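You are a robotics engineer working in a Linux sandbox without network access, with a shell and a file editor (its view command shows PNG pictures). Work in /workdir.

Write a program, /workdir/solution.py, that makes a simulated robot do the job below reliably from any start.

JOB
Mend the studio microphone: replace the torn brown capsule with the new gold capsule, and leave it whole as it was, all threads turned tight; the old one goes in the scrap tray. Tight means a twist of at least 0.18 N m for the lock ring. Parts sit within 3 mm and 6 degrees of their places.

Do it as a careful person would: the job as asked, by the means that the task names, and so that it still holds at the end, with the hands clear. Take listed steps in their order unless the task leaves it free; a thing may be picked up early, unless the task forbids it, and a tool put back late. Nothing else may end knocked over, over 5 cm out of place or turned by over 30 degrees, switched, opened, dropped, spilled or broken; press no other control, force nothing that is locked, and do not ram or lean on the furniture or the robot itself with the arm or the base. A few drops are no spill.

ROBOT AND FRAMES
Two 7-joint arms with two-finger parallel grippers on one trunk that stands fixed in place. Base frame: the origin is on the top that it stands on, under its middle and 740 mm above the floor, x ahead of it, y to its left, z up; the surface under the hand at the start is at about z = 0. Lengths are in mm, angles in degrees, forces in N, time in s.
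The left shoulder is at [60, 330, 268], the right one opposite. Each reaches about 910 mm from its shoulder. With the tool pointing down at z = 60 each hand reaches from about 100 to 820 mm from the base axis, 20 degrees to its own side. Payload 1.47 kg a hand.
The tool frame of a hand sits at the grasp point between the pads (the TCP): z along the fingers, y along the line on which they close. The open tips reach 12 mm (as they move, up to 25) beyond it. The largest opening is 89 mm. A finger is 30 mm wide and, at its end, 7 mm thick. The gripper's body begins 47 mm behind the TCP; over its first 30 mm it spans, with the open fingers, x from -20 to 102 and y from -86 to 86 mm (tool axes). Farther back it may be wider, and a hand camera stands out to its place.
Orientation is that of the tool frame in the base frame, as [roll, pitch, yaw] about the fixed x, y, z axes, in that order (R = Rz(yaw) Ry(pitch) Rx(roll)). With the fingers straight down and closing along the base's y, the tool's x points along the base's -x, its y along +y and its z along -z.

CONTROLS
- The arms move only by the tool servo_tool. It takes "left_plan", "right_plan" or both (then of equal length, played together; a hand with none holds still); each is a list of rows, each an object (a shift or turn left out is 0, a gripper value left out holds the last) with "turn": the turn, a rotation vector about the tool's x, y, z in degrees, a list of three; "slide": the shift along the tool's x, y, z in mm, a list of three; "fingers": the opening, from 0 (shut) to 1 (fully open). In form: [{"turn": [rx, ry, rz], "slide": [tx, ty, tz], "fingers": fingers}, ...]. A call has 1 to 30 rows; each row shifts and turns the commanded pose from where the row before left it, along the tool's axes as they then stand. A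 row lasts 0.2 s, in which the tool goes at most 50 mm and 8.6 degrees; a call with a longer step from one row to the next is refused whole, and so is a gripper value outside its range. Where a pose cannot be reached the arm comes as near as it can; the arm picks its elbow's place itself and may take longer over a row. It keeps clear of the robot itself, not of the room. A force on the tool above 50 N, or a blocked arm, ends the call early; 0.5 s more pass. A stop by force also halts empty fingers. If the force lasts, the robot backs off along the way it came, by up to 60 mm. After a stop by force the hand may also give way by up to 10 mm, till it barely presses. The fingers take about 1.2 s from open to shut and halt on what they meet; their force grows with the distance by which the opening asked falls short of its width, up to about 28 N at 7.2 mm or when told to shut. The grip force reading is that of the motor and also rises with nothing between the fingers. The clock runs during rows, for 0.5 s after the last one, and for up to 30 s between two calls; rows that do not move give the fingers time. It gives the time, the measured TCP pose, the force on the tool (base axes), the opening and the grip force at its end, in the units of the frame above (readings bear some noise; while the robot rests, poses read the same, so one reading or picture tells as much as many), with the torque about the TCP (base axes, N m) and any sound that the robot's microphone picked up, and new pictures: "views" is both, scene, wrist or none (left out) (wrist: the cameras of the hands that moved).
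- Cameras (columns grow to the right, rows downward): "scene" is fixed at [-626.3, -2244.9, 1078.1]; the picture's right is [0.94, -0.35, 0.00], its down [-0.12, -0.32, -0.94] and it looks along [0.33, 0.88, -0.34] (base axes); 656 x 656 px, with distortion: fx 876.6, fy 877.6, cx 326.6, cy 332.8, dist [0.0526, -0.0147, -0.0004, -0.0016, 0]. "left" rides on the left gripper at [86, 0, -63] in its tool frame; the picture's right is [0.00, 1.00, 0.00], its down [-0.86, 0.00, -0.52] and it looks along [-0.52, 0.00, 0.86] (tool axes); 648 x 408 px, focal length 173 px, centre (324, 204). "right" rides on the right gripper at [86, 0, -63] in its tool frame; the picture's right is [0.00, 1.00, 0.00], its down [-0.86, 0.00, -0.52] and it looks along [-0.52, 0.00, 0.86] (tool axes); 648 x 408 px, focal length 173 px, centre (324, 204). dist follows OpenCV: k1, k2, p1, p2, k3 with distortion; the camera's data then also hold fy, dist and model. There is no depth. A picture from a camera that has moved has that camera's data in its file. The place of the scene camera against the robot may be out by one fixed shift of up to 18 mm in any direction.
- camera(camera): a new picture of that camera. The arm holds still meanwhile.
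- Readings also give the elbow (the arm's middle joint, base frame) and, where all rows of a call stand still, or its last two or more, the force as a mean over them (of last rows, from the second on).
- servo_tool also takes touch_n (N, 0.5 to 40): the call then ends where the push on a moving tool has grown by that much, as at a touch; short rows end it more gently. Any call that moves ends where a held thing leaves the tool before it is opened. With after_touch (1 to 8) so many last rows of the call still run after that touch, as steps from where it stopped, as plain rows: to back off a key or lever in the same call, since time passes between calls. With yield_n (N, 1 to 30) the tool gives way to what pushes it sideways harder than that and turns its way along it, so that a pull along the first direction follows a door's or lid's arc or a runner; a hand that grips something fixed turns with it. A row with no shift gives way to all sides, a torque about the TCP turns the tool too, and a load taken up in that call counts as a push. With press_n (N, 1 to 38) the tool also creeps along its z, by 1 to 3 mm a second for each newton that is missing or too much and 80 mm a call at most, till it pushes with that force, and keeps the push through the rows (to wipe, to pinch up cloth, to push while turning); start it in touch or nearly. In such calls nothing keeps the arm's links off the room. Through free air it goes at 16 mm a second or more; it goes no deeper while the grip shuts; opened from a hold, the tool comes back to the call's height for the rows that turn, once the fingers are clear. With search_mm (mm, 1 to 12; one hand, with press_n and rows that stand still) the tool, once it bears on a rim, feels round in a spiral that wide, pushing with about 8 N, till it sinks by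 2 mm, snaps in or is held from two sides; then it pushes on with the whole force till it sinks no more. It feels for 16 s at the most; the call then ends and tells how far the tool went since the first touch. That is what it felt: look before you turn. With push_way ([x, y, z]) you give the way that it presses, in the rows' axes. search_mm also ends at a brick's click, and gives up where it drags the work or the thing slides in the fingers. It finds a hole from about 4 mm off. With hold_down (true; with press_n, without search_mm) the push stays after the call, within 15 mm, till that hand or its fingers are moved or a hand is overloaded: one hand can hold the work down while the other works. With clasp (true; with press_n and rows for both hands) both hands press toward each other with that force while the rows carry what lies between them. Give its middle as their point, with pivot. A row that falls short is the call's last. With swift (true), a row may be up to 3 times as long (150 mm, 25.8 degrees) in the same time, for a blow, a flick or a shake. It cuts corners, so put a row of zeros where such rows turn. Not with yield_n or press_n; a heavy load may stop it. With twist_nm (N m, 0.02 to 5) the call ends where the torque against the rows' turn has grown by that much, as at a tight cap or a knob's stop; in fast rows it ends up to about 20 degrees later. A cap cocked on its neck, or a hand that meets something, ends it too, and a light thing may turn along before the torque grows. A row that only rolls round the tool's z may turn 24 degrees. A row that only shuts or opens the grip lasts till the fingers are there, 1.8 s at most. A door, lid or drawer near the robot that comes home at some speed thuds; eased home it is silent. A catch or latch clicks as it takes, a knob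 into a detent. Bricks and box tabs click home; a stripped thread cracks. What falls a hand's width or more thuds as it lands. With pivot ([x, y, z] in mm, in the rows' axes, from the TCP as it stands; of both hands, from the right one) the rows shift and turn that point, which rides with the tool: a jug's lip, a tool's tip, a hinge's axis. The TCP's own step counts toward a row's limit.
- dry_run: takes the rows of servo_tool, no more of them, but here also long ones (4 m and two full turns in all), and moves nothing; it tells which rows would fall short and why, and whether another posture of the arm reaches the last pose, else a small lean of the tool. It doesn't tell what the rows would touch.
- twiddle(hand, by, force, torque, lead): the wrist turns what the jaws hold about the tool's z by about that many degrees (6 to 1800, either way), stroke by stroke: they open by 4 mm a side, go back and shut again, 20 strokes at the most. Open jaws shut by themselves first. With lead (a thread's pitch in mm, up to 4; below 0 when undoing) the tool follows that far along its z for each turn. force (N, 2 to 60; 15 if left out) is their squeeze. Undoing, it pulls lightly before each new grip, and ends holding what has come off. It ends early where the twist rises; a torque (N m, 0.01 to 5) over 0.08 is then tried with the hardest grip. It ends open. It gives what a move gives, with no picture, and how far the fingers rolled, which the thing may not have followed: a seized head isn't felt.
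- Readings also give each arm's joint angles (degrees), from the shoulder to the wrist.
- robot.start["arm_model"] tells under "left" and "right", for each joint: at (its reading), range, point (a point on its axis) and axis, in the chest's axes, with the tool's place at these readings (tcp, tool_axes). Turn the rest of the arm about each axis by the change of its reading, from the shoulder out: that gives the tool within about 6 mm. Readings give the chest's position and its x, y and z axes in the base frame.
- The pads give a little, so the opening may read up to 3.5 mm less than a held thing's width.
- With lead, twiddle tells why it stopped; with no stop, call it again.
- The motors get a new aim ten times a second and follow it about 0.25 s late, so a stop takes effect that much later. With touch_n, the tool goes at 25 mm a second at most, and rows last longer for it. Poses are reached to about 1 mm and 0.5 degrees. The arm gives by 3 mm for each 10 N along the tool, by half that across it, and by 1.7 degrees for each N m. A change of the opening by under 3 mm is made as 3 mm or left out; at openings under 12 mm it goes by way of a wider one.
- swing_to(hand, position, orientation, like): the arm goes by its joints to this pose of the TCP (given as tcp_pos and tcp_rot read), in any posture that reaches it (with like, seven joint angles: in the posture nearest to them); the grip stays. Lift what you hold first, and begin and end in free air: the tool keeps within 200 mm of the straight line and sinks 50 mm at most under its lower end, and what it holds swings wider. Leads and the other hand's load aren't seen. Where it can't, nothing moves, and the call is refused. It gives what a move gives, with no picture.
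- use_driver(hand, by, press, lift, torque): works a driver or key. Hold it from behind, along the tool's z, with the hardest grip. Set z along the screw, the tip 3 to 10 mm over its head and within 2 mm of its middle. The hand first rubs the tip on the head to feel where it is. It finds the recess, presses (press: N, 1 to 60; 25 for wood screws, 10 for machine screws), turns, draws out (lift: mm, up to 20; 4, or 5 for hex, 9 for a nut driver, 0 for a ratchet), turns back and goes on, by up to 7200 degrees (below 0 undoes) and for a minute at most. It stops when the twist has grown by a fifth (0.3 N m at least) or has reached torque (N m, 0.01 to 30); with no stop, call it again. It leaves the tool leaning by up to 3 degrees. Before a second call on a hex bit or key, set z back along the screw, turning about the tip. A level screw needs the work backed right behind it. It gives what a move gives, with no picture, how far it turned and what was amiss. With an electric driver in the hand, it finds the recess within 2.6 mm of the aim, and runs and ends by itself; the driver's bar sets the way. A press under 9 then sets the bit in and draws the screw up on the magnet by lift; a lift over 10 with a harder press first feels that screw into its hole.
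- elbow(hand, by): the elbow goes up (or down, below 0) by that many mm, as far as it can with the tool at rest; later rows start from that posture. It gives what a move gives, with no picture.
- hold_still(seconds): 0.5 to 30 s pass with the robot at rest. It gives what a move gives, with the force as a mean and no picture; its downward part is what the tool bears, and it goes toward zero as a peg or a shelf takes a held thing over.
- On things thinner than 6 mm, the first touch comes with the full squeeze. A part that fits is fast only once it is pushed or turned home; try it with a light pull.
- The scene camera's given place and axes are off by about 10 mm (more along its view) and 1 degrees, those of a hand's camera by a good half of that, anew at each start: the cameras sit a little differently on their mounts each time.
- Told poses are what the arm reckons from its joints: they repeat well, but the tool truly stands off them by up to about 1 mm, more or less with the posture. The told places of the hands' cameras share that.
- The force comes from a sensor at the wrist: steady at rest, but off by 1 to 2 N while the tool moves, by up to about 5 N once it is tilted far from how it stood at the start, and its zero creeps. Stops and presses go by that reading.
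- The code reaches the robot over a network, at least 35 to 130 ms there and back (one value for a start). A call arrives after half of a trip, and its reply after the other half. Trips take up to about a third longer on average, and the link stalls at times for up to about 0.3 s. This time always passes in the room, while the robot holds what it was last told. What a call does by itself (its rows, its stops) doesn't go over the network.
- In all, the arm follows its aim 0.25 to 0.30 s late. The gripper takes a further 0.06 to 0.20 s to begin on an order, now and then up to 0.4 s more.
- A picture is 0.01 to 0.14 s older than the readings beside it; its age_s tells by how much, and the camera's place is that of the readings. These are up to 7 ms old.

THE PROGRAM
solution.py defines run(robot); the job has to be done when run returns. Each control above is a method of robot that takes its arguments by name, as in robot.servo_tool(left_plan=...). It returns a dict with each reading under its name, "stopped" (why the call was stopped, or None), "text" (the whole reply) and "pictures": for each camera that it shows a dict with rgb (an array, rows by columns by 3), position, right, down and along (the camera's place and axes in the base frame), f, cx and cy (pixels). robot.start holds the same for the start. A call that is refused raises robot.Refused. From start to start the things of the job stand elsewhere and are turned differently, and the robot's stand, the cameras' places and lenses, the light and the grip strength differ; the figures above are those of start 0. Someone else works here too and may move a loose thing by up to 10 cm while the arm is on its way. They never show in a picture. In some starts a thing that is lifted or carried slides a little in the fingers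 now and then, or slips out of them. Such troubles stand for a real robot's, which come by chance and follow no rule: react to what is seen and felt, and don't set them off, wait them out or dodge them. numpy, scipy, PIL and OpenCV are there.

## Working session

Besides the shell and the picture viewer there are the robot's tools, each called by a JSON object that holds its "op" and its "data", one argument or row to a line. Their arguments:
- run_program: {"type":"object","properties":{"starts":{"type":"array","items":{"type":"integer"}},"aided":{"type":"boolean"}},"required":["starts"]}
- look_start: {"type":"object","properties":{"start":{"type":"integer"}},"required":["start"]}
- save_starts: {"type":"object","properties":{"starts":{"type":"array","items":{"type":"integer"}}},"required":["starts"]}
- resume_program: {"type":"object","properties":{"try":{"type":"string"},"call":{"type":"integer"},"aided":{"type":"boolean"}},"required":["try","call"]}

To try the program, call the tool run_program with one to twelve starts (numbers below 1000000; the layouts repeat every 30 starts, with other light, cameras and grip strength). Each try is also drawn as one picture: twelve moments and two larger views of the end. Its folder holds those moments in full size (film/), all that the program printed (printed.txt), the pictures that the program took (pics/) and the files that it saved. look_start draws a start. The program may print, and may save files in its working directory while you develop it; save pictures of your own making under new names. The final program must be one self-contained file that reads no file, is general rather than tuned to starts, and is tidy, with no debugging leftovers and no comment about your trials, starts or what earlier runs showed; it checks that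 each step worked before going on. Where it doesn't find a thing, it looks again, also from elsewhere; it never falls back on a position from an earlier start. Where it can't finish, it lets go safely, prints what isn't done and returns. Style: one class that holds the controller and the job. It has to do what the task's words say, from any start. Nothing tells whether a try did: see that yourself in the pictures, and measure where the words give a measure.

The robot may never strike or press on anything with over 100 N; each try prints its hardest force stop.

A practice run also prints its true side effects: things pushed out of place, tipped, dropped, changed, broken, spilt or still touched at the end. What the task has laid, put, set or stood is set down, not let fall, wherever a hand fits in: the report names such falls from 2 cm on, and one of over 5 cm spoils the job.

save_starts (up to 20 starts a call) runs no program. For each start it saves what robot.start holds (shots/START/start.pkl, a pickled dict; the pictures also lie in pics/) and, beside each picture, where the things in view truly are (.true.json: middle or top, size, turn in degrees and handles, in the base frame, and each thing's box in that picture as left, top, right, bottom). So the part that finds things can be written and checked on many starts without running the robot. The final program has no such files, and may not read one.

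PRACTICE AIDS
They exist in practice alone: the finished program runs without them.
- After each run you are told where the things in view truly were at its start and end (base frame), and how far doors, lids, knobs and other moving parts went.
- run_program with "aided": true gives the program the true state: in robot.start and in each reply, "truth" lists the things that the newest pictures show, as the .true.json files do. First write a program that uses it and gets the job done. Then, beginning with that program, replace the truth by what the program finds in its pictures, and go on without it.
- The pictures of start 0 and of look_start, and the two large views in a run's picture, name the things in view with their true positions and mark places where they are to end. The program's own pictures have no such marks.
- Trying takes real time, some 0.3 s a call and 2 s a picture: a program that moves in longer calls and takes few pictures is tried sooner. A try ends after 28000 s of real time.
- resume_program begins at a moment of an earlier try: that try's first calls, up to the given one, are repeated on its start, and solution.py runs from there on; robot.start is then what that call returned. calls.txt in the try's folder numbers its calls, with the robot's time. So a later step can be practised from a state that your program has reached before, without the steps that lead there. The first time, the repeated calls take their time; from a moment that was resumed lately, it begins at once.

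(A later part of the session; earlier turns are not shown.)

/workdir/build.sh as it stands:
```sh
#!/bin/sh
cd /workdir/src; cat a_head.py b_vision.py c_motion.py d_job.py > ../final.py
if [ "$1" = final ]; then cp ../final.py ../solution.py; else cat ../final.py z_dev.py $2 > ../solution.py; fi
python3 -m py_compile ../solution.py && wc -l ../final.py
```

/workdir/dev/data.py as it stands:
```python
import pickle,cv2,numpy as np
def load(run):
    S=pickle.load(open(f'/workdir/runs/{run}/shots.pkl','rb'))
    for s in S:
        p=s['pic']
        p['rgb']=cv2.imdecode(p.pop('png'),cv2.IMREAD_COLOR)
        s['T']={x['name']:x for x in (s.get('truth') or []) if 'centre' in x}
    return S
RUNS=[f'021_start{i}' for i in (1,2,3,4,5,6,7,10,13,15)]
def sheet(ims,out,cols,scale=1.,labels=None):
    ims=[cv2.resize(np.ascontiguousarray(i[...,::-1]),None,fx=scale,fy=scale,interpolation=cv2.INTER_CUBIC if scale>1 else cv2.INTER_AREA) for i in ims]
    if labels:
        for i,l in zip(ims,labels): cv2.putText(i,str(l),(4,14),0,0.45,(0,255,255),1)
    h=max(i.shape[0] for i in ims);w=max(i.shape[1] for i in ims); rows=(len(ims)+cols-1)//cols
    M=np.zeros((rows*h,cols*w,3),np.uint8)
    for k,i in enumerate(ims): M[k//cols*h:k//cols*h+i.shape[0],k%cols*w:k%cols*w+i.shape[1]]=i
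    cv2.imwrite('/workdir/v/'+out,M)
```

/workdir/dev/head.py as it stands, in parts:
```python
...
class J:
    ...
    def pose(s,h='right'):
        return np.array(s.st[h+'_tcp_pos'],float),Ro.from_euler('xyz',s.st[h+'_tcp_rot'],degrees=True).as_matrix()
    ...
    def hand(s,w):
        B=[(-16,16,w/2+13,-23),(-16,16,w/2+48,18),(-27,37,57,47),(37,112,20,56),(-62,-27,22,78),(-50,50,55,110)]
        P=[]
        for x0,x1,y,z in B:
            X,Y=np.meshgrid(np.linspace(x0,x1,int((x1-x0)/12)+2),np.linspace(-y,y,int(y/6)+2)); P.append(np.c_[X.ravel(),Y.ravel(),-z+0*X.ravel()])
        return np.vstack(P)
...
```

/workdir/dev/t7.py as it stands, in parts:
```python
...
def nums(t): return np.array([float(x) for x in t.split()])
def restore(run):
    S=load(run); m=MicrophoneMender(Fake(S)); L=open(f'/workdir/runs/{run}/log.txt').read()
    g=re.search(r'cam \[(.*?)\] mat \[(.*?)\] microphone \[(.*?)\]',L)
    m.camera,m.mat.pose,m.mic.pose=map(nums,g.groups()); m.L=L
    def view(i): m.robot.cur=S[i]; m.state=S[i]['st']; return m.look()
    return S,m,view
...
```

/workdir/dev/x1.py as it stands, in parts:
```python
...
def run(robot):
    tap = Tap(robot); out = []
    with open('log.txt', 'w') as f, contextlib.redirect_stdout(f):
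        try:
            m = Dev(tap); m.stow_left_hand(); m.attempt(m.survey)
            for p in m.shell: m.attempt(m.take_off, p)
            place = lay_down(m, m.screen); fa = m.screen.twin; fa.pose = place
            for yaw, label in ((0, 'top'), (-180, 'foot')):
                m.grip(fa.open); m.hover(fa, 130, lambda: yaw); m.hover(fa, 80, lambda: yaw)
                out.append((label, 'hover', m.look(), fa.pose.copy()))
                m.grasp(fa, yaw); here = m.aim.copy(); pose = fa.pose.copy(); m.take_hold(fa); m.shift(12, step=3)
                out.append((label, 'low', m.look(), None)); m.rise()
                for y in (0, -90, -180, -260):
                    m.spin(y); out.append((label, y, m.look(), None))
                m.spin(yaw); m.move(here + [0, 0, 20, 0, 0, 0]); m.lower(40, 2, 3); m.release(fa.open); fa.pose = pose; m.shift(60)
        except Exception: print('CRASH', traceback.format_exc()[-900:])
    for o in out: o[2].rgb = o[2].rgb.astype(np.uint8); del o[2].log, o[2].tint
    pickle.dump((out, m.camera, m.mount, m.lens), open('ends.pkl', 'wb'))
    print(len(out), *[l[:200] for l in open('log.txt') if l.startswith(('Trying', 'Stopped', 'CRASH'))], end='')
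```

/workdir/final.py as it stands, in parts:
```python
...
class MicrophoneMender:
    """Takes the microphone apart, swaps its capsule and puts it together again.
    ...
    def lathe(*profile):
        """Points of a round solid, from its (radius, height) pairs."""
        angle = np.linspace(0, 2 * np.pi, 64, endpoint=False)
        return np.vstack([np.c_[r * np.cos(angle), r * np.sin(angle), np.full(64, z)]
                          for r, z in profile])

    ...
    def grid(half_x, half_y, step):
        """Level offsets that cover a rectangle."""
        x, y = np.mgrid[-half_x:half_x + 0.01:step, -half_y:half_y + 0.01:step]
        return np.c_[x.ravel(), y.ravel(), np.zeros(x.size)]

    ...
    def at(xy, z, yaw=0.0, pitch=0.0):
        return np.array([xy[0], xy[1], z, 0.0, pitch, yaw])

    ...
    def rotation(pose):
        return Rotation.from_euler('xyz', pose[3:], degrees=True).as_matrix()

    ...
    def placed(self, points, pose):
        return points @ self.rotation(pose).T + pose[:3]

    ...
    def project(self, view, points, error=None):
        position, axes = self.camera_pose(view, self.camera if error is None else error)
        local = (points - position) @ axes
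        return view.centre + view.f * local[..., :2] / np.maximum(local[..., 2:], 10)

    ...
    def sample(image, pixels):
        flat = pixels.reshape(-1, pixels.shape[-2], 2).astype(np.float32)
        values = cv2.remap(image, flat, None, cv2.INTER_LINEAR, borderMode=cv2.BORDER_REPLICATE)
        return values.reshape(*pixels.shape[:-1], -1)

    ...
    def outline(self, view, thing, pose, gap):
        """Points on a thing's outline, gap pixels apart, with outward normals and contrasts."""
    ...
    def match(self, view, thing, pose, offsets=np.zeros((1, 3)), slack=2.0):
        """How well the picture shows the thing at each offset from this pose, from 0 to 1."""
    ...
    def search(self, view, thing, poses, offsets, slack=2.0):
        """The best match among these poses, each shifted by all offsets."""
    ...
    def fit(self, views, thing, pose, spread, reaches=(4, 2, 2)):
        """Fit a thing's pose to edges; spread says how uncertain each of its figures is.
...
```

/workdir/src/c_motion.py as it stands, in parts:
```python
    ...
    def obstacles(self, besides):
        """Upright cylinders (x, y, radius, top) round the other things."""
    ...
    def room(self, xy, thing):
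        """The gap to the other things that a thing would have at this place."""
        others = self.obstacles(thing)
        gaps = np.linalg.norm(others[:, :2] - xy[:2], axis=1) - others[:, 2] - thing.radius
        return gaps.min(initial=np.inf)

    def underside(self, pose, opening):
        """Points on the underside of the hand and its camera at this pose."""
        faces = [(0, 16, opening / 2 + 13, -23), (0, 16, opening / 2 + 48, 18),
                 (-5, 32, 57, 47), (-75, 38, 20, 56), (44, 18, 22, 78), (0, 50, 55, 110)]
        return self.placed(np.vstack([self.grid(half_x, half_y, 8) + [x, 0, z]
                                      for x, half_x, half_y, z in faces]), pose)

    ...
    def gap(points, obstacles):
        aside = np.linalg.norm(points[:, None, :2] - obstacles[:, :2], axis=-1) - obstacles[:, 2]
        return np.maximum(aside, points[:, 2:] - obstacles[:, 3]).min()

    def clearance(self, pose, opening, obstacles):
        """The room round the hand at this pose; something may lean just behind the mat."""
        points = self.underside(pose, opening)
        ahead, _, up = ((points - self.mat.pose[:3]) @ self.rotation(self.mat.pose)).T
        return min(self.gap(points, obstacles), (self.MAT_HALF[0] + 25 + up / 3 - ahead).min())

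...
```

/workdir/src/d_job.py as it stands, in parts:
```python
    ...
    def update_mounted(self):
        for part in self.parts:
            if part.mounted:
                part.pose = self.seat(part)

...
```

View /workdir/v/s.png

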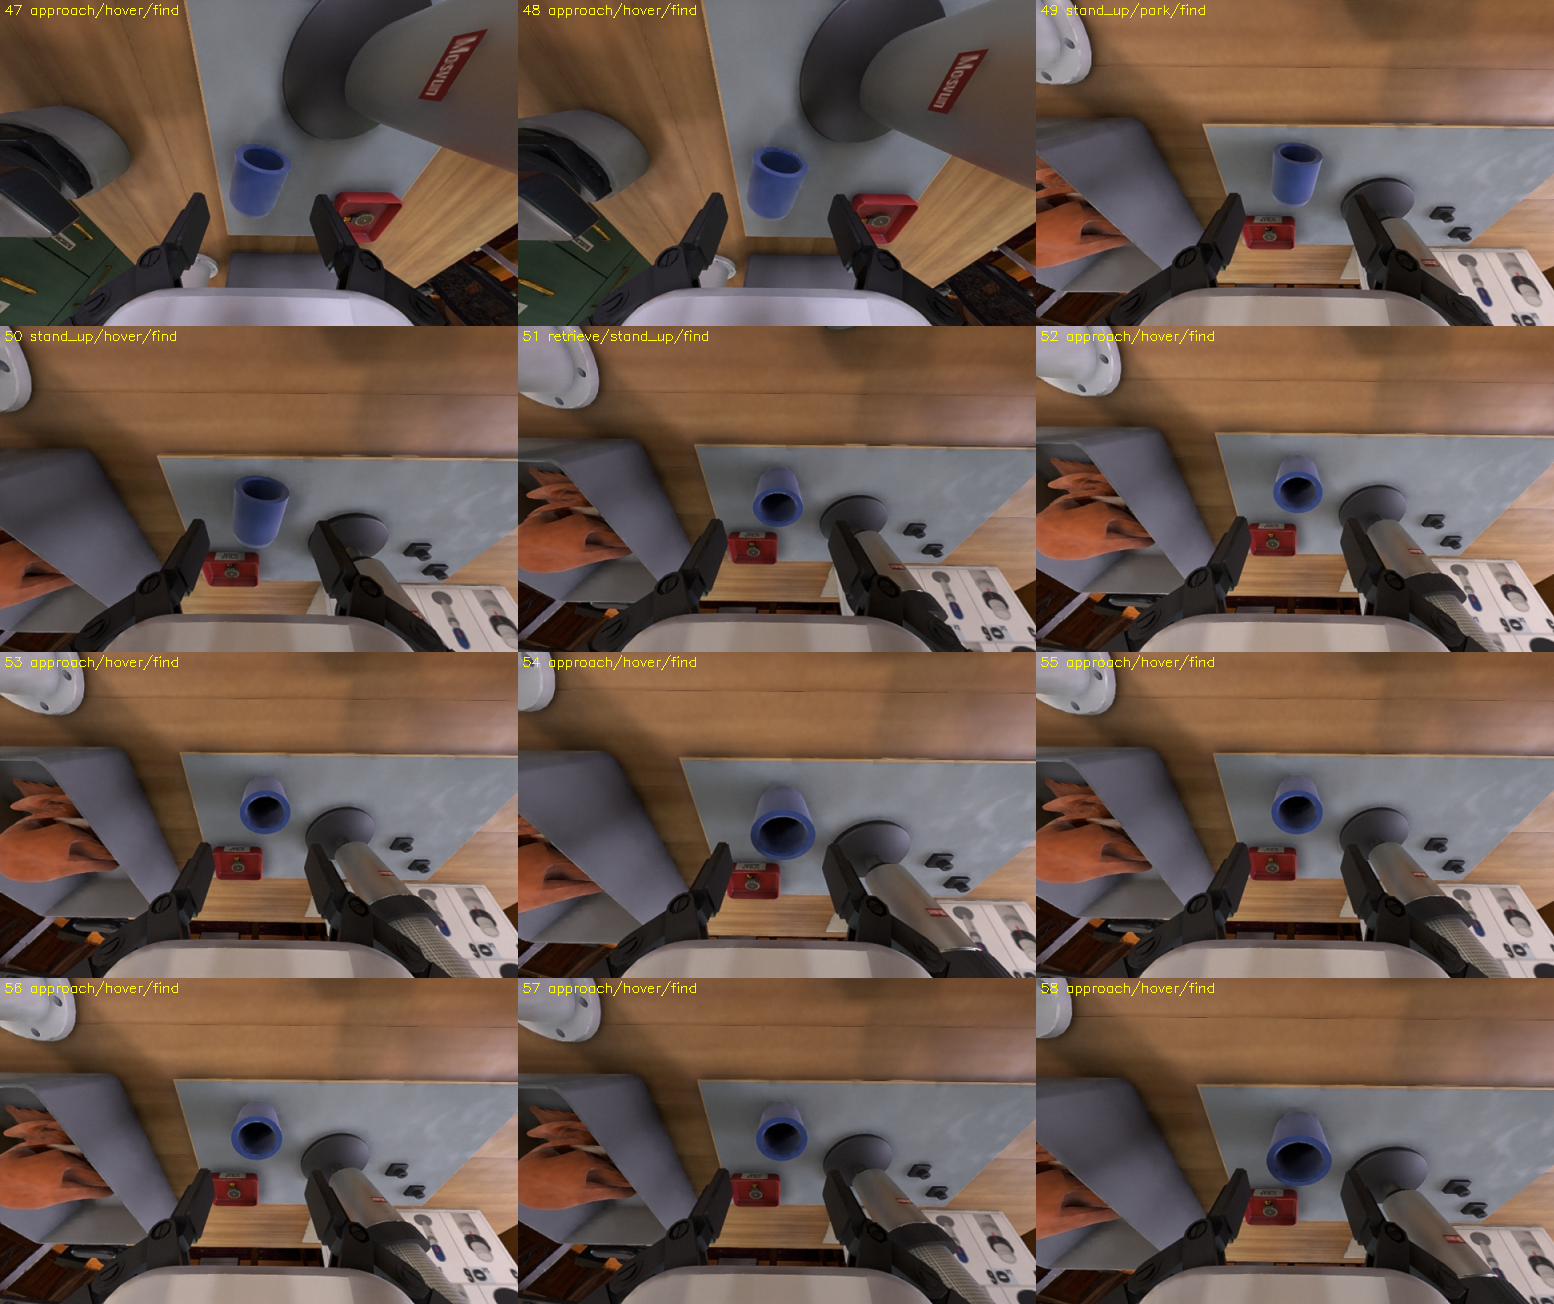

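```bash
cd /workdir && cat > dev/t14.py <<'EOF'
from t7 import *
for run in ('045_start2015','045_start2053','045_start1515','045_start2080','045_start2101'):
    S,m,view=restore(run)
    g=re.search(r' cam \[.*',m.L).group(0); m.camera,m.mat.pose,m.mic.pose,m.tray.pose,m.holder.pose,m.spare.pose=map(nums,re.findall(r'\[(.*?)\]',g))
    P=[nums(t) for t in re.findall(r'place \[(.*?)\]',m.L)[:3]]
    for p,xy in zip(m.shell,P): p.pose=m.at(m.mic.pose[:2]+xy,12)
    m.new.mounted=True; m.update_mounted()
    for part in (m.screen,):
        keep=part.pose; part.pose=None; f=part.twin; obs=m.obstacles(f); z=42
        hands=m.underside(m.at(m.tray.pose,47,pitch=30),48)
        out=[]
        for xy in m.placed(m.grid(*m.MAT_HALF-36,20),m.mat.pose):
            if not(240<np.linalg.norm(xy[:2]-m.SHOULDER)<660 and np.linalg.norm(xy[:2]-m.LEFT_SHOULDER)>215): continue
            for yaw in (0,-45,-90,-135,-180):
                R=m.rotation(m.at((0,0),0,yaw))
                c=[m.clearance(m.at(xy,z,yaw,p),f.open,obs) for p in (0,-25,50)]+[m.clearance(m.at(xy+R@[92,0,0],z+77,yaw,50),f.open,obs),m.room(xy,f)]
                out.append((yaw,min(c),xy[:2],np.array(c),m.gap(hands,np.array([[*xy[:2],18,48]]))))
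        print(run,m.mic.pose[:2],P)
        for yaw in (0,-45,-90,-135,-180):
            for o in sorted([o for o in out if o[0]==yaw],key=lambda o:-o[1])[:1+(yaw==0)]: print('  ',o[0],round(o[1]),o[2],o[3],round(o[4]))
        part.pose=keep
EOF
cd dev; python3 t14.py; cd ..
sed -e 's/place = lay_down(m, m.screen); fa = m.screen.twin; fa.pose = place/place = lay_down(m, m.foam); fa = m.foam.twin; fa.pose = place; fa.close = CLOSE; fa.width = 54.5/; s/for p in m.shell: m.attempt(m.take_off, p)/m.attempt(m.take_off, m.foam)/; s/m.hover(fa, 80,/m.hover(fa, 100,/; s/m.grasp(fa, yaw); here/\n                with suppress(RuntimeError): m.grasp(fa, yaw)\n                here/' dev/x1.py > dev/x3.py; echo "CLOSE = 0" >> dev/x3.py; ./build.sh x ../dev/x3.py
```

```text
045_start2015 [305.2 180. ] [array([-100.4,  -79.9]), array([ -40.7, -220. ]), array([ 99.6, -60.2])]
   0 -6 [304.7  39.9] [-3.1 -6.1  7.3  3.4  9.5] 33
   0 -7 [285.1 279.9] [-6.1 -3.1 -6.6 23.4 11.9] 217
   -45 -3 [324.7  59.9] [10.  -2.8  7.3  8.9  8.3] 27
   -90 0 [384.7  79.8] [11.6 -0.1  7.3 37.5  9.6] 7
   -135 -1 [285.1 279.9] [-0.7  1.4  4.1 13.4 11.9] 217
   -180 -5 [285.1 279.9] [-5.2 -5.5 -1.7 68.9 11.9] 217
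045_start2053 [305. 180.] [array([-100.6,  -79.6]), array([ -41.1, -219.8]), array([ 99.4, -60.3])]
   0 -6 [304.1  40.1] [-2.9 -6.1  7.3  3.3  9.6] 33
   0 -7 [284.9 280.2] [-5.9 -3.1 -6.9 23.3 12. ] 217
   -45 -3 [324.2  60. ] [10.  -2.8  7.3  8.7  8.3] 27
   -90 0 [384.2  79.8] [11.3 -0.3  7.3 37.3  9.2] 7
   -135 0 [284.9 280.2] [-0.5  1.4  4.2 13.2 12. ] 217
   -180 -5 [284.9 280.2] [-4.9 -5.2 -1.3 68.9 12. ] 217
045_start1515 [304.9 -20.2] [array([-100.4,   79.8]), array([-100.4,  -60.2]), array([99.6, 79.8])]
   0 23 [244.5 199.6] [35.3 33.2 22.6 30.4 82.4] 343
   0 17 [264.5 199.6] [29.  34.2 16.7 34.2 70.1] 337
   -45 10 [304.5 199.6] [34.9 26.7 10.4 26.7 44.4] 326
   -90 7 [ 264.5 -200.4] [10.6 10.6  7.3 58.  35.3] 72
   -135 9 [304.5 199.6] [18.7 20.6  8.8 32.8 44.4] 326
   -180 14 [244.5 179.6] [18.2 14.  14.6 48.4 68.3] 325
045_start2080 [304.3  29.8] [array([-100.3,   80.1]), array([-100.5,  -59.9]), array([99.7, 79.7])]
   0 17 [264.3 249.9] [29.  34.4 16.7 34.4 70.4] 336
   0 14 [ 223.6 -150.1] [19.8 19.7 13.7 58.  74.5] 92
   -45 18 [ 223.6 -150.1] [30.1 24.  17.5 58.  74.5] 92
   -90 7 [ 263.5 -190.1] [12.1 15.2  7.3 70.2 39. ] 72
   -135 22 [ 223.6 -150.1] [ 32.2  21.9  39.6 116.2  74.5] 92
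   -180 14 [264.3 249.9] [28.1 14.  37.8 46.8 70.4] 336
045_start2101 [305.2  80. ] [array([-100.3,   80.1]), array([-100.5,  -59.9]), array([99.7, 79.8])]
   0 16 [204.5 -99.9] [19.7 19.7 16.2 58.  73. ] 100
   0 16 [ 204.5 -119.9] [32.2 32.2 16.2 58.  93. ] 100
   -45 37 [ 204.5 -119.9] [50.8 41.2 37.1 58.  93. ] 100
   -90 13 [ 244.4 -140. ] [26.  17.2 13.4 76.3 58.6] 84
   -135 34 [ 204.5 -119.9] [ 54.2  34.2  60.2 142.9  93. ] 100
   -180 11 [ 204.5 -119.9] [32.2 11.  31.9 88.5 93. ] 100
1133 ../final.py/workdir/dev/t7.py:27: SyntaxWarning: invalid escape sequence '\S'
  print(run,'true',t['yaw']+90,'old',re.search('slot yaw (\S+)',m.L).group(1),out)
```

{"op": "run_program", "data": {
  "starts": [3001,3102,3203,3304,3406,3507]
}}

```text
start 3001: the program ran to its end; ended at 214 s after 154 calls; force stops 0; side effects: none; picture: runs/046_start3001/film.png
truly, at the start (base frame, mm): windscreen middle [305.0, 80.0, 199.0], turned -90.0 degrees; new gold capsule middle [325.0, 210.0, 44.0], turned -90.0 degrees; lock ring middle [305.0, 80.0, 151.0], turned -90.0 degrees; mic scrap top [380.0, -110.0, 16.0], turned -90.0 degrees; studio microphone middle [305.0, 80.0, 90.0], turned -90.0 degrees; microphone leaflet middle [583.0, 242.0, 133.0], turned -92.0 degrees; microphone board middle [305.0, 80.0, 16.0], turned -90.0 degrees; scrap tray middle [380.0, -110.0, 23.0], turned -90.0 degrees
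truly, at the end (base frame, mm): head basket middle [305.0, 80.0, 185.0], turned -90.0 degrees; windscreen middle [198.0, -65.0, 41.0], turned -90.0 degrees; new gold capsule middle [325.0, 210.0, 44.0], turned -90.0 degrees; lock ring middle [305.0, 80.0, 151.0], turned -90.0 degrees; mic scrap top [380.0, -110.0, 16.0], turned -90.0 degrees; studio microphone middle [305.0, 80.0, 90.0], turned -90.0 degrees; microphone board middle [305.0, 80.0, 16.0], turned -90.0 degrees; scrap tray middle [380.0, -110.0, 23.0], turned -90.0 degrees; orange t-shirt middle [306.0, -385.0, 36.0], its own corners (two of the hem, then the upper outer ends) [[310.0, -464.0, 5.0], [302.0, -392.0, 5.0], [404.0, -336.0, 5.0], [229.0, -440.0, 5.0]], the middle of its top edge [328.0, -301.0, 9.0], 20% lying open; shirt basket middle [315.0, -388.0, 45.0], turned 0.0 degrees
12

start 3102: the program ran to its end; ended at 230 s after 170 calls; force stops 0; side effects: none; picture: runs/046_start3102/film.png
truly, at the start (base frame, mm): windscreen middle [305.0, 80.0, 199.0], turned -90.0 degrees; new gold capsule middle [325.0, 210.0, 44.0], turned -90.0 degrees; lock ring middle [305.0, 80.0, 151.0], turned -90.0 degrees; mic scrap top [380.0, -110.0, 16.0], turned -90.0 degrees; scrap tray middle [380.0, -110.0, 23.0], turned -90.0 degrees; studio microphone middle [305.0, 80.0, 90.0], turned -90.0 degrees; microphone leaflet middle [571.0, 285.0, 133.0], turned -91.0 degrees; microphone board middle [305.0, 80.0, 16.0], turned -90.0 degrees
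truly, at the end (base frame, mm): head basket middle [305.0, 80.0, 185.0], turned -90.0 degrees; windscreen middle [192.0, -59.0, 41.0], turned -90.0 degrees; new gold capsule middle [325.0, 210.0, 44.0], turned -90.0 degrees; lock ring middle [305.0, 80.0, 151.0], turned -90.0 degrees; mic scrap top [380.0, -110.0, 16.0], turned -90.0 degrees; studio microphone middle [305.0, 80.0, 90.0], turned -90.0 degrees; microphone board middle [305.0, 80.0, 16.0], turned -90.0 degrees; scrap tray middle [380.0, -110.0, 23.0], turned -90.0 degrees; orange t-shirt middle [306.0, -385.0, 36.0], its own corners (two of the hem, then the upper outer ends) [[310.0, -464.0, 5.0], [302.0, -392.0, 5.0], [404.0, -336.0, 5.0], [229.0, -440.0, 5.0]], the middle of its top edge [328.0, -301.0, 9.0], 20% lying open; shirt basket middle [315.0, -388.0, 45.0], turned 0.0 degrees
12

start 3203: the program ran to its end; ended at 221 s after 159 calls; force stops 0; side effects: none; picture: runs/046_start3203/film.png
truly, at the start (base frame, mm): windscreen middle [305.0, 80.0, 199.0], turned -90.0 degrees; new gold capsule middle [325.0, 210.0, 44.0], turned -90.0 degrees; lock ring middle [305.0, 80.0, 151.0], turned -90.0 degrees; mic scrap top [380.0, -110.0, 16.0], turned -90.0 degrees; studio microphone middle [305.0, 80.0, 90.0], turned -90.0 degrees; scrap tray middle [380.0, -110.0, 23.0], turned -90.0 degrees; microphone board middle [305.0, 80.0, 16.0], turned -90.0 degrees; microphone leaflet middle [567.0, 207.0, 133.0], turned -89.0 degrees
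truly, at the end (base frame, mm): head basket middle [305.0, 80.0, 185.0], turned -90.0 degrees; windscreen middle [197.0, -62.0, 41.0], turned -90.0 degrees; new gold capsule middle [325.0, 210.0, 44.0], turned -90.0 degrees; lock ring middle [305.0, 80.0, 151.0], turned -90.0 degrees; mic scrap top [380.0, -110.0, 16.0], turned -90.0 degrees; studio microphone middle [305.0, 80.0, 90.0], turned -90.0 degrees; microphone board middle [305.0, 80.0, 16.0], turned -90.0 degrees; scrap tray middle [380.0, -110.0, 23.0], turned -90.0 degrees; orange t-shirt middle [306.0, -385.0, 36.0], its own corners (two of the hem, then the upper outer ends) [[310.0, -464.0, 5.0], [302.0, -392.0, 5.0], [404.0, -336.0, 5.0], [229.0, -440.0, 5.0]], the middle of its top edge [328.0, -301.0, 9.0], 20% lying open; shirt basket middle [315.0, -388.0, 45.0], turned 0.0 degrees
12

start 3304: the program ran to its end; ended at 189 s after 136 calls; force stops 0; side effects: none; picture: runs/046_start3304/film.png
truly, at the start (base frame, mm): head basket middle [305.0, 80.0, 185.0], turned -90.0 degrees; windscreen middle [305.0, 80.0, 199.0], turned -90.0 degrees; new gold capsule middle [325.0, 210.0, 44.0], turned -90.0 degrees; lock ring middle [305.0, 80.0, 151.0], turned -90.0 degrees; mic scrap top [380.0, -110.0, 16.0], turned -90.0 degrees; studio microphone middle [305.0, 80.0, 90.0], turned -90.0 degrees; scrap tray middle [380.0, -110.0, 23.0], turned -90.0 degrees; microphone board middle [305.0, 80.0, 16.0], turned -90.0 degrees
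truly, at the end (base frame, mm): head basket middle [305.0, 80.0, 185.0], turned -90.0 degrees; windscreen middle [192.0, -59.0, 41.0], turned -90.0 degrees; new gold capsule middle [325.0, 210.0, 44.0], turned -90.0 degrees; lock ring middle [305.0, 80.0, 151.0], turned -90.0 degrees; mic scrap top [380.0, -110.0, 16.0], turned -90.0 degrees; studio microphone middle [305.0, 80.0, 90.0], turned -90.0 degrees; scrap tray middle [380.0, -110.0, 23.0], turned -90.0 degrees; microphone board middle [305.0, 80.0, 16.0], turned -90.0 degrees; orange t-shirt middle [306.0, -385.0, 36.0], its own corners (two of the hem, then the upper outer ends) [[310.0, -464.0, 5.0], [302.0, -392.0, 5.0], [404.0, -336.0, 5.0], [229.0, -440.0, 5.0]], the middle of its top edge [328.0, -301.0, 9.0], 20% lying open; shirt basket middle [315.0, -388.0, 45.0], turned 0.0 degrees
6 CRASH Traceback (most recent call last):

start 3406: the program ran to its end; ended at 226 s after 166 calls; force stops 0; side effects: none; picture: runs/046_start3406/film.png
truly, at the start (base frame, mm): windscreen middle [305.0, 80.0, 199.0], turned -90.0 degrees; new gold capsule middle [325.0, 210.0, 44.0], turned -90.0 degrees; lock ring middle [305.0, 80.0, 151.0], turned -90.0 degrees; mic scrap top [380.0, -110.0, 16.0], turned -90.0 degrees; studio microphone middle [305.0, 80.0, 90.0], turned -90.0 degrees; scrap tray middle [380.0, -110.0, 23.0], turned -90.0 degrees; microphone leaflet middle [572.0, 254.0, 133.0], turned -87.0 degrees; microphone board middle [305.0, 80.0, 16.0], turned -90.0 degrees
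truly, at the end (base frame, mm): windscreen middle [191.0, -58.0, 41.0], turned -90.0 degrees; new gold capsule middle [325.0, 210.0, 44.0], turned -90.0 degrees; lock ring middle [305.0, 80.0, 151.0], turned -90.0 degrees; studio microphone middle [305.0, 80.0, 90.0], turned -90.0 degrees; microphone board middle [305.0, 80.0, 16.0], turned -90.0 degrees; scrap tray middle [380.0, -110.0, 23.0], turned -90.0 degrees; orange t-shirt middle [306.0, -385.0, 36.0], its own corners (two of the hem, then the upper outer ends) [[310.0, -464.0, 5.0], [302.0, -392.0, 5.0], [404.0, -336.0, 5.0], [229.0, -440.0, 5.0]], the middle of its top edge [328.0, -301.0, 9.0], 20% lying open; shirt basket middle [315.0, -388.0, 45.0], turned 0.0 degrees
12

start 3507: the program ran to its end; ended at 228 s after 176 calls; force stops 0; side effects: none; picture: runs/046_start3507/film.png
truly, at the start (base frame, mm): windscreen middle [305.0, 80.0, 199.0], turned -90.0 degrees; new gold capsule middle [325.0, 210.0, 44.0], turned -90.0 degrees; lock ring middle [305.0, 80.0, 151.0], turned -90.0 degrees; mic scrap top [380.0, -110.0, 16.0], turned -90.0 degrees; microphone leaflet middle [580.0, 257.0, 133.0], turned -89.0 degrees; studio microphone middle [305.0, 80.0, 90.0], turned -90.0 degrees; scrap tray middle [380.0, -110.0, 23.0], turned -90.0 degrees
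truly, at the end (base frame, mm): head basket middle [305.0, 80.0, 185.0], turned -90.0 degrees; windscreen middle [195.0, -61.0, 41.0], turned -90.0 degrees; new gold capsule middle [325.0, 210.0, 44.0], turned -90.0 degrees; lock ring middle [305.0, 80.0, 151.0], turned -90.0 degrees; mic scrap top [380.0, -110.0, 16.0], turned -90.0 degrees; studio microphone middle [305.0, 80.0, 90.0], turned -90.0 degrees; scrap tray middle [380.0, -110.0, 23.0], turned -90.0 degrees; microphone board middle [305.0, 80.0, 16.0], turned -90.0 degrees; orange t-shirt middle [306.0, -385.0, 36.0], its own corners (two of the hem, then the upper outer ends) [[310.0, -464.0, 5.0], [302.0, -392.0, 5.0], [404.0, -336.0, 5.0], [229.0, -440.0, 5.0]], the middle of its top edge [329.0, -301.0, 9.0], 20% lying open; shirt basket middle [315.0, -388.0, 45.0], turned 0.0 degrees
12
```

```bash
cd /workdir && grep -h "grip 0" runs/046*/log.txt | cut -c1-60 | head -8; tail -12 runs/046_start3304/log.txt | cut -c1-150; python3 - <<'EOF'
import sys,glob,pickle; sys.path.insert(0,'/workdir')
from final import *
rows=[]
for f in sorted(glob.glob('/workdir/runs/046*/ends.pkl')):
    out,cam,mount,lens=pickle.load(open(f,'rb'))
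    row=[o[2].rgb[150:390,250:400] for o in out if o[1]!='hover']
    row+= [np.zeros_like(row[0])]*(10-len(row))
    rows.append(np.hstack(row))
cv2.imwrite('/workdir/v/s.png',np.vstack(rows)[...,::-1])
EOF
```

```text
149 c100 s18 grip 0 31.1 Mz 0.00 undone 0 [187.3 -64.2  43.6
189 c134 s26 grip 0 31.4 Mz 0.00 undone 0 [ 188.6  -64.5   4
158 c108 s18 grip 0 28.7 Mz 0.00 undone 0 [211.8 -58.6  43.5
205 c150 s29 grip 0 32.7 Mz 0.00 undone 0 [ 210.2  -58.    4
155 c103 s18 grip 0 31.2 Mz -0.01 undone 0 [187.3 -61.2  43.
197 c139 s26 grip 0 30.5 Mz 0.01 undone 0 [ 189.1  -61.6   4
153 c101 s18 grip 0 31.2 Mz 0.01 undone 0 [212.4 -58.6  42.9
159 c108 s18 grip 0 27.2 Mz 0.01 undone 0 [209.8 -58.8  43.2
186 c130 s26 spot fallen windscreen near [207.6 -58.9 179.3] q0.88 
187 c132 s27 spot fallen windscreen near [211.2 -58.7 179.2] q0.86 
188 c134 s28 spot fallen windscreen near [207.6 -59.  179.1] q0.88 
189 c136 s29 spot fallen windscreen near [211.2 -58.5 179.2] q0.87 
CRASH Traceback (most recent call last):
  File "solution.py", line 1210, in run
    m.grip(fa.open); m.hover(fa, 130, lambda: yaw); m.hover(fa, 100, lambda: yaw)
                     ~~~~~~~^^^^^^^^^^^^^^^^^^^^^^
  File "solution.py", line 726, in hover
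    raise RuntimeError(f'the {thing.name} keeps moving')
RuntimeError: the fallen windscreen keeps moving
```

View /workdir/v/s.png

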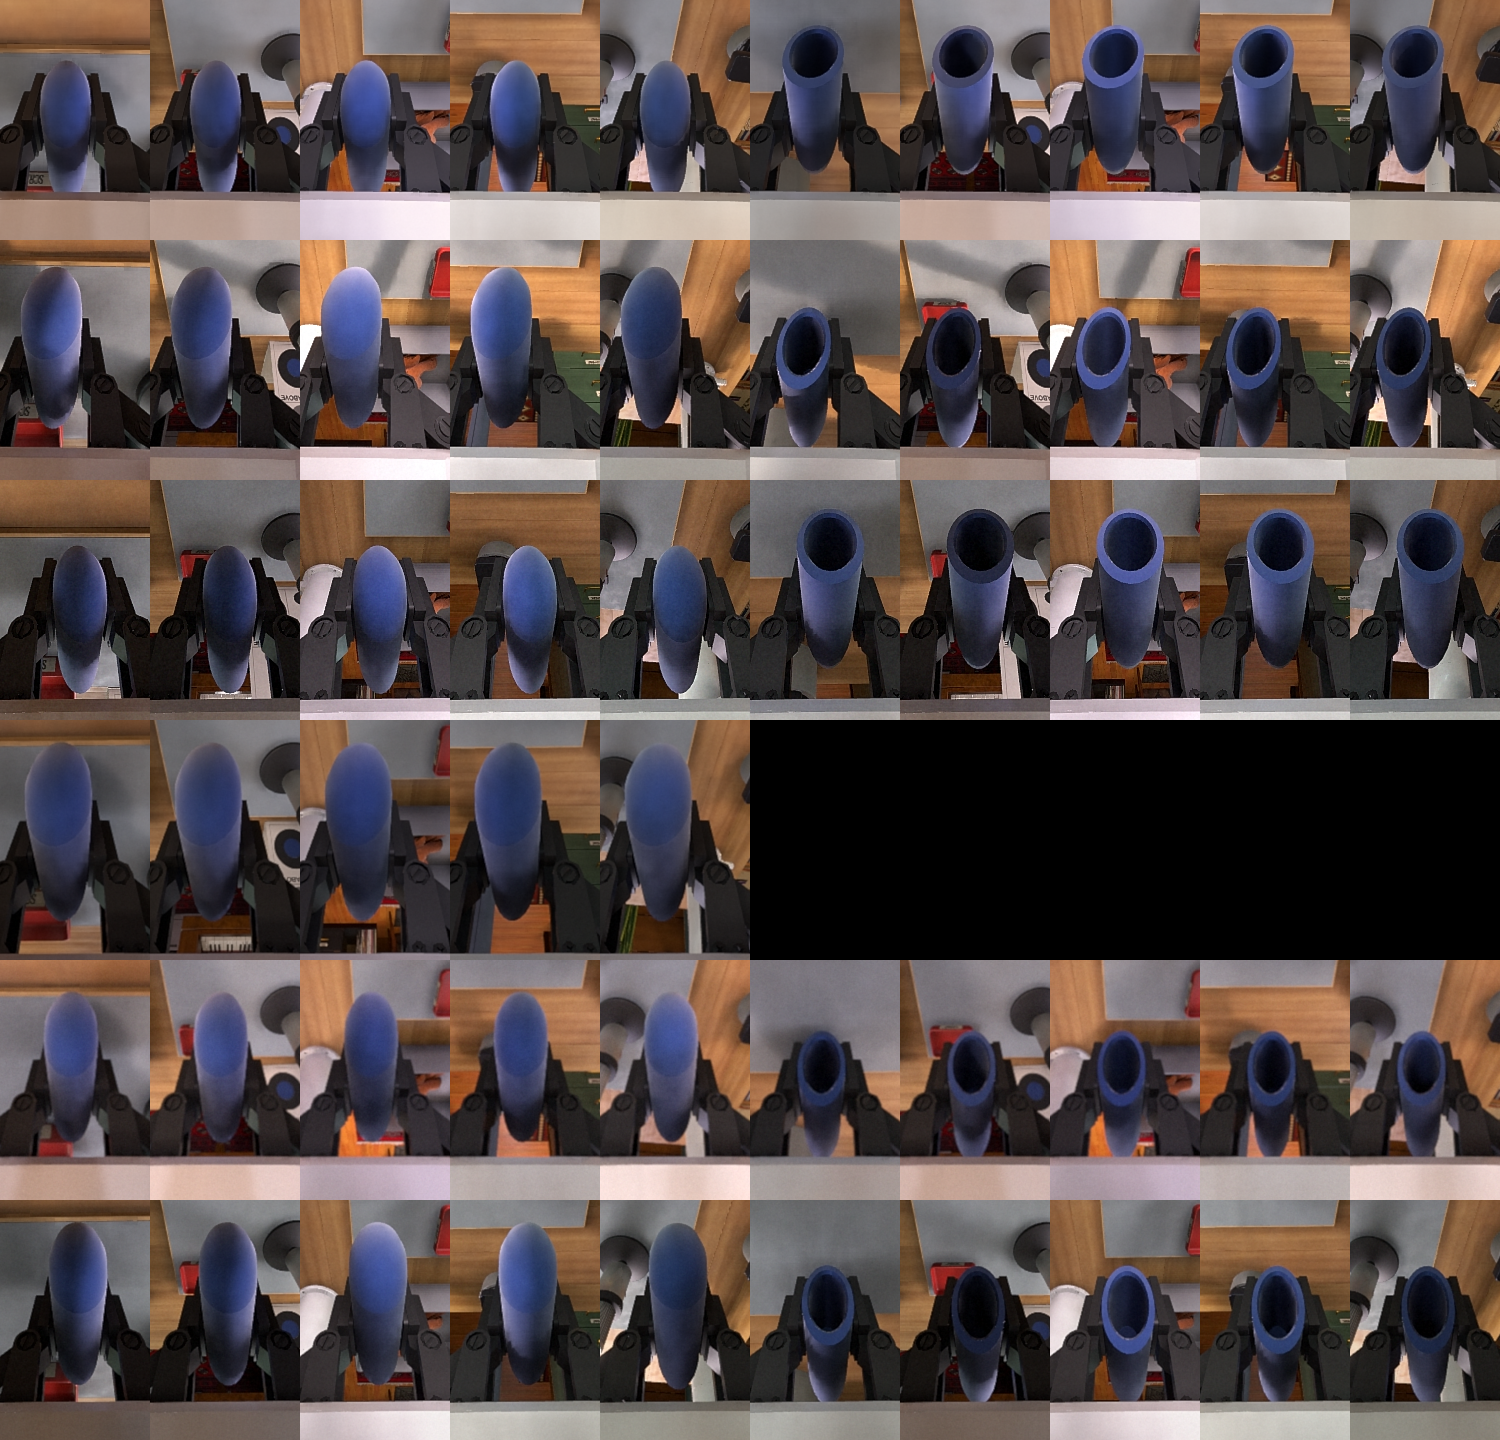

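```bash
cd /workdir/dev && cat > t15.py <<'EOF'
from t7 import *
I=[]
for run,i0 in (('045_start2132',45),('045_start2080',None)):
  S,m,view=restore(run); f=m.foam.twin
  rows=re.findall(r's(\d+) spot fallen windscreen near \[(.*?)\]',m.L[m.L.index('LAID'):])[:6]
  print(run,re.search('LAID.*',m.L).group(0))
  for i,p in rows:
    v=view(int(i)); p=nums(p); pose=m.at(p,12,p[2]); out=[]; im=cv2.resize(v.rgb.astype(np.uint8),None,fx=3,fy=3,interpolation=cv2.INTER_CUBIC)
    for k,t in enumerate((0,180)):
        q=m.search(v,f,[pose+[0,0,0,0,0,t]],m.grid(24,24,2)); q=m.fit([v],f,q,[4,4,0,0,0,5]); out.append((q[[0,1,5]].round().tolist(),round(float(m.match(v,f,q)[0]),2),round(float(m.match(v,f,q,slack=1)[0]),2)))
        pts=m.project(v,m.placed(m.outline(v,f,q,3)[0],q))
        for x,y in pts: cv2.circle(im,(int(x*3+1),int(y*3+1)),1,((255,0,0),(0,255,0))[k],-1)
    c=(pts.mean(0)*3).astype(int); im=np.pad(im,((200,200),(200,200),(0,0))); I.append(im[c[1]+20:c[1]+380,c[0]+20:c[0]+380])
    print(i,v.hand[[2,5]].round(),out)
sheet(I,'s.png',4,1.0,[str(i) for i in range(len(I))])
EOF
python3 t15.py 2>/dev/null
```

```text
045_start2132 LAID windscreen [219.7 -34.4  12. ] yaw -103.21150997443168 flip True
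45 [154.   0.] [([226.0, -11.0, 257.0], 0.77, 0.66), ([221.0, -33.0, 437.0], 0.8, 0.68)]
46 [140. -90.] [([226.0, -8.0, 257.0], 0.74, 0.57), ([220.0, -34.0, 438.0], 0.86, 0.7)]
47 [100. -90.] [([227.0, -4.0, 257.0], 0.71, 0.59), ([220.0, -34.0, 438.0], 0.82, 0.68)]
48 [100. -90.] [([226.0, -6.0, 258.0], 0.77, 0.57), ([220.0, -34.0, 438.0], 0.85, 0.68)]
49 [121.  -0.] [([206.0, -59.0, -8.0], 0.74, 0.59), ([227.0, -62.0, 172.0], 0.81, 0.69)]
50 [100.  -0.] [([207.0, -59.0, -8.0], 0.82, 0.7), ([229.0, -62.0, 172.0], 0.82, 0.69)]
045_start2080 LAID windscreen [269.1 -95.   12. ] yaw -14.27285946644244 flip True
44 [155.   0.] [([269.0, -96.0, 166.0], 0.82, 0.75), ([245.0, -90.0, 346.0], 0.74, 0.62)]
45 [140. -15.] [([269.0, -96.0, 166.0], 0.83, 0.75), ([244.0, -90.0, 347.0], 0.76, 0.65)]
46 [ 99. -15.] [([265.0, -94.0, 167.0], 0.78, 0.61), ([244.0, -89.0, 348.0], 0.68, 0.55)]
47 [120.  -0.] [([202.0, -106.0, 181.0], 0.82, 0.76), ([177.0, -107.0, 361.0], 0.75, 0.58)]
48 [100.  -0.] [([202.0, -106.0, 181.0], 0.87, 0.81), ([177.0, -107.0, 361.0], 0.76, 0.57)]
```

View /workdir/v/s.png

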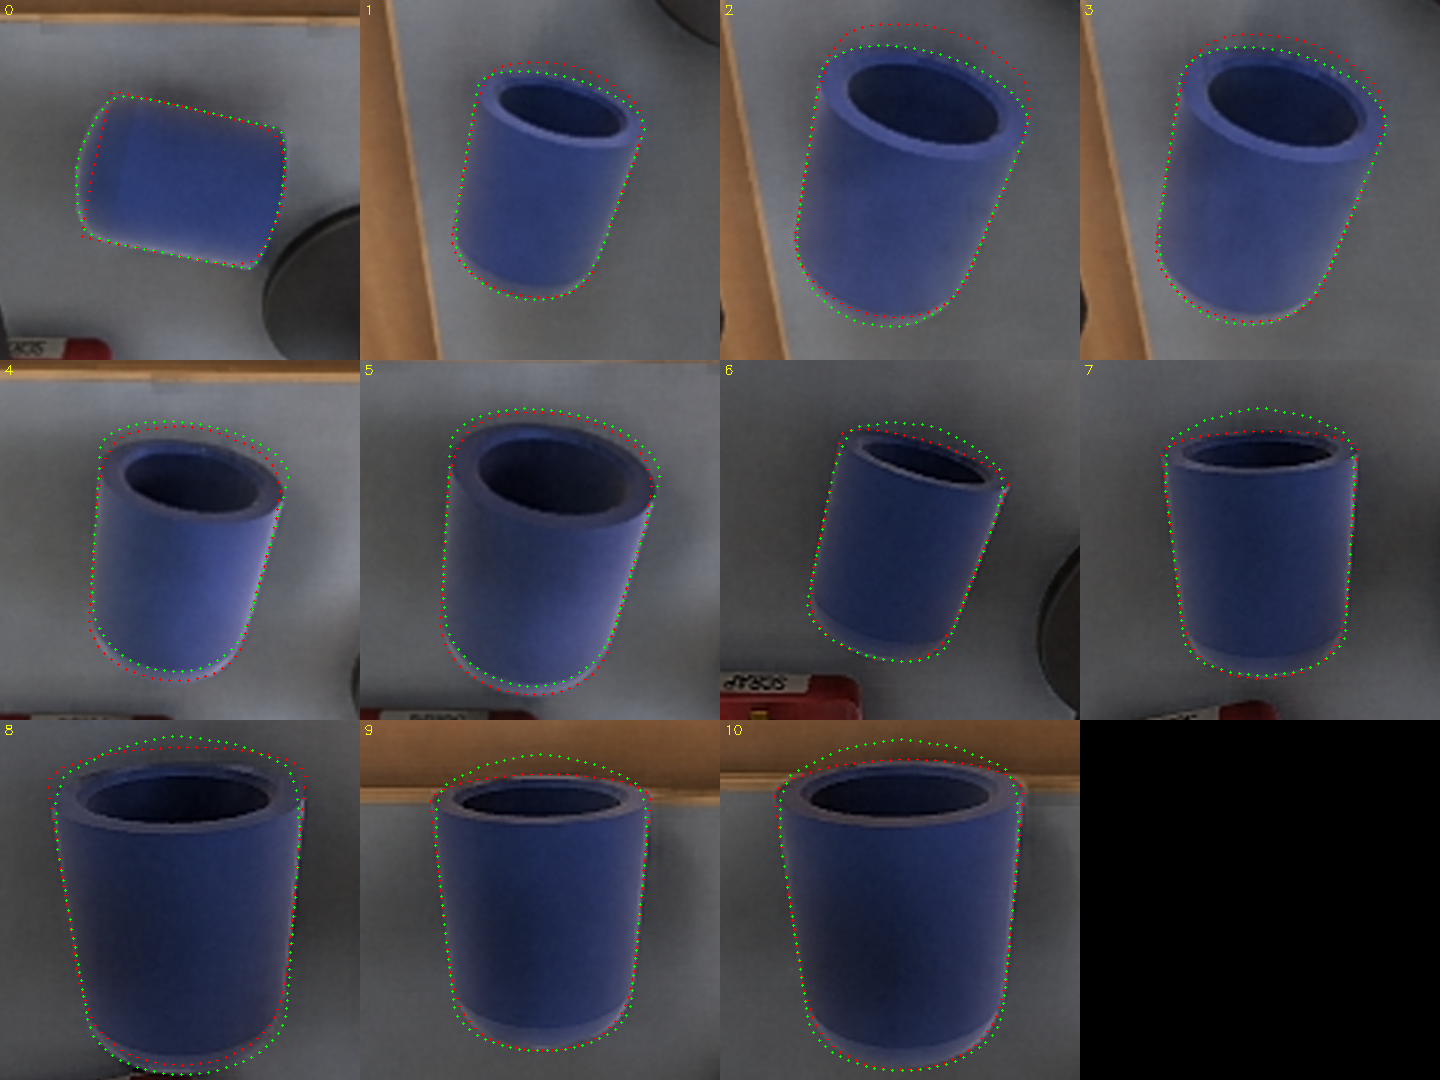

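```bash
cd /workdir && cat > dev/t16.py <<'EOF'
import sys,glob,pickle; sys.path.insert(0,'/workdir')
from final import *
R={}
for pat,radius,bore in (('043',18.2,16.5),('046',28.9,22)):
  for f in sorted(glob.glob(f'/workdir/runs/{pat}*/ends.pkl')):
    out,cam,mount,lens=pickle.load(open(f,'rb')); m=MicrophoneMender.__new__(MicrophoneMender); m.camera,m.mount,m.lens=cam,mount,lens
    for label,kind,v,pose in out:
        if (pat=='046') != (kind=='hover'): continue
        log=np.log(cv2.GaussianBlur(v.rgb.astype(np.float32),(0,0),0.8)+12)
        ring=m.lathe((1,0))[:,[2,0,1]]
        if pat=='043': off=m.grid(5,1,1)+[-27.5,0,radius-30]; P=v.hand
        else:
            mid=m.placed(np.array([12.,0,0]),pose); off=m.grid(7,2,1)+[-32,0,radius]; P=m.at(mid,12,v.hand[5])
        res=[]
        for a,b in ((-2,1),(-3,1),(-2,0.7)):
            i,o=(m.sample(log,m.project(v,m.placed(ring*(bore+d)+off[:,None],P))).mean(-1) for d in (a,b))
            res+=[np.median(o-i,axis=1).max(),np.percentile(o-i,30,axis=1).max()]
        R.setdefault((pat,label),[]).append(res)
for k in sorted(R,key=str): a=np.array(R[k]); print(k,*[f'{a[:,i].min():.3f}..{a[:,i].max():.3f}' for i in range(a.shape[1])],sep='  ')
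EOF
python3 dev/t16.py
```

```text
('043', 'foot')  0.449..0.855  0.291..0.710  0.529..0.926  0.360..0.832  0.421..0.811  0.268..0.653
('043', 'top')  0.005..0.565  -0.053..0.485  -0.015..0.632  -0.070..0.473  -0.001..0.493  -0.052..0.410
('046', 'foot')  0.281..0.491  0.164..0.269  0.437..0.705  0.249..0.425  0.271..0.481  0.152..0.266
('046', 'top')  0.037..0.092  0.021..0.053  0.044..0.131  0.027..0.072  0.033..0.087  0.019..0.048
```

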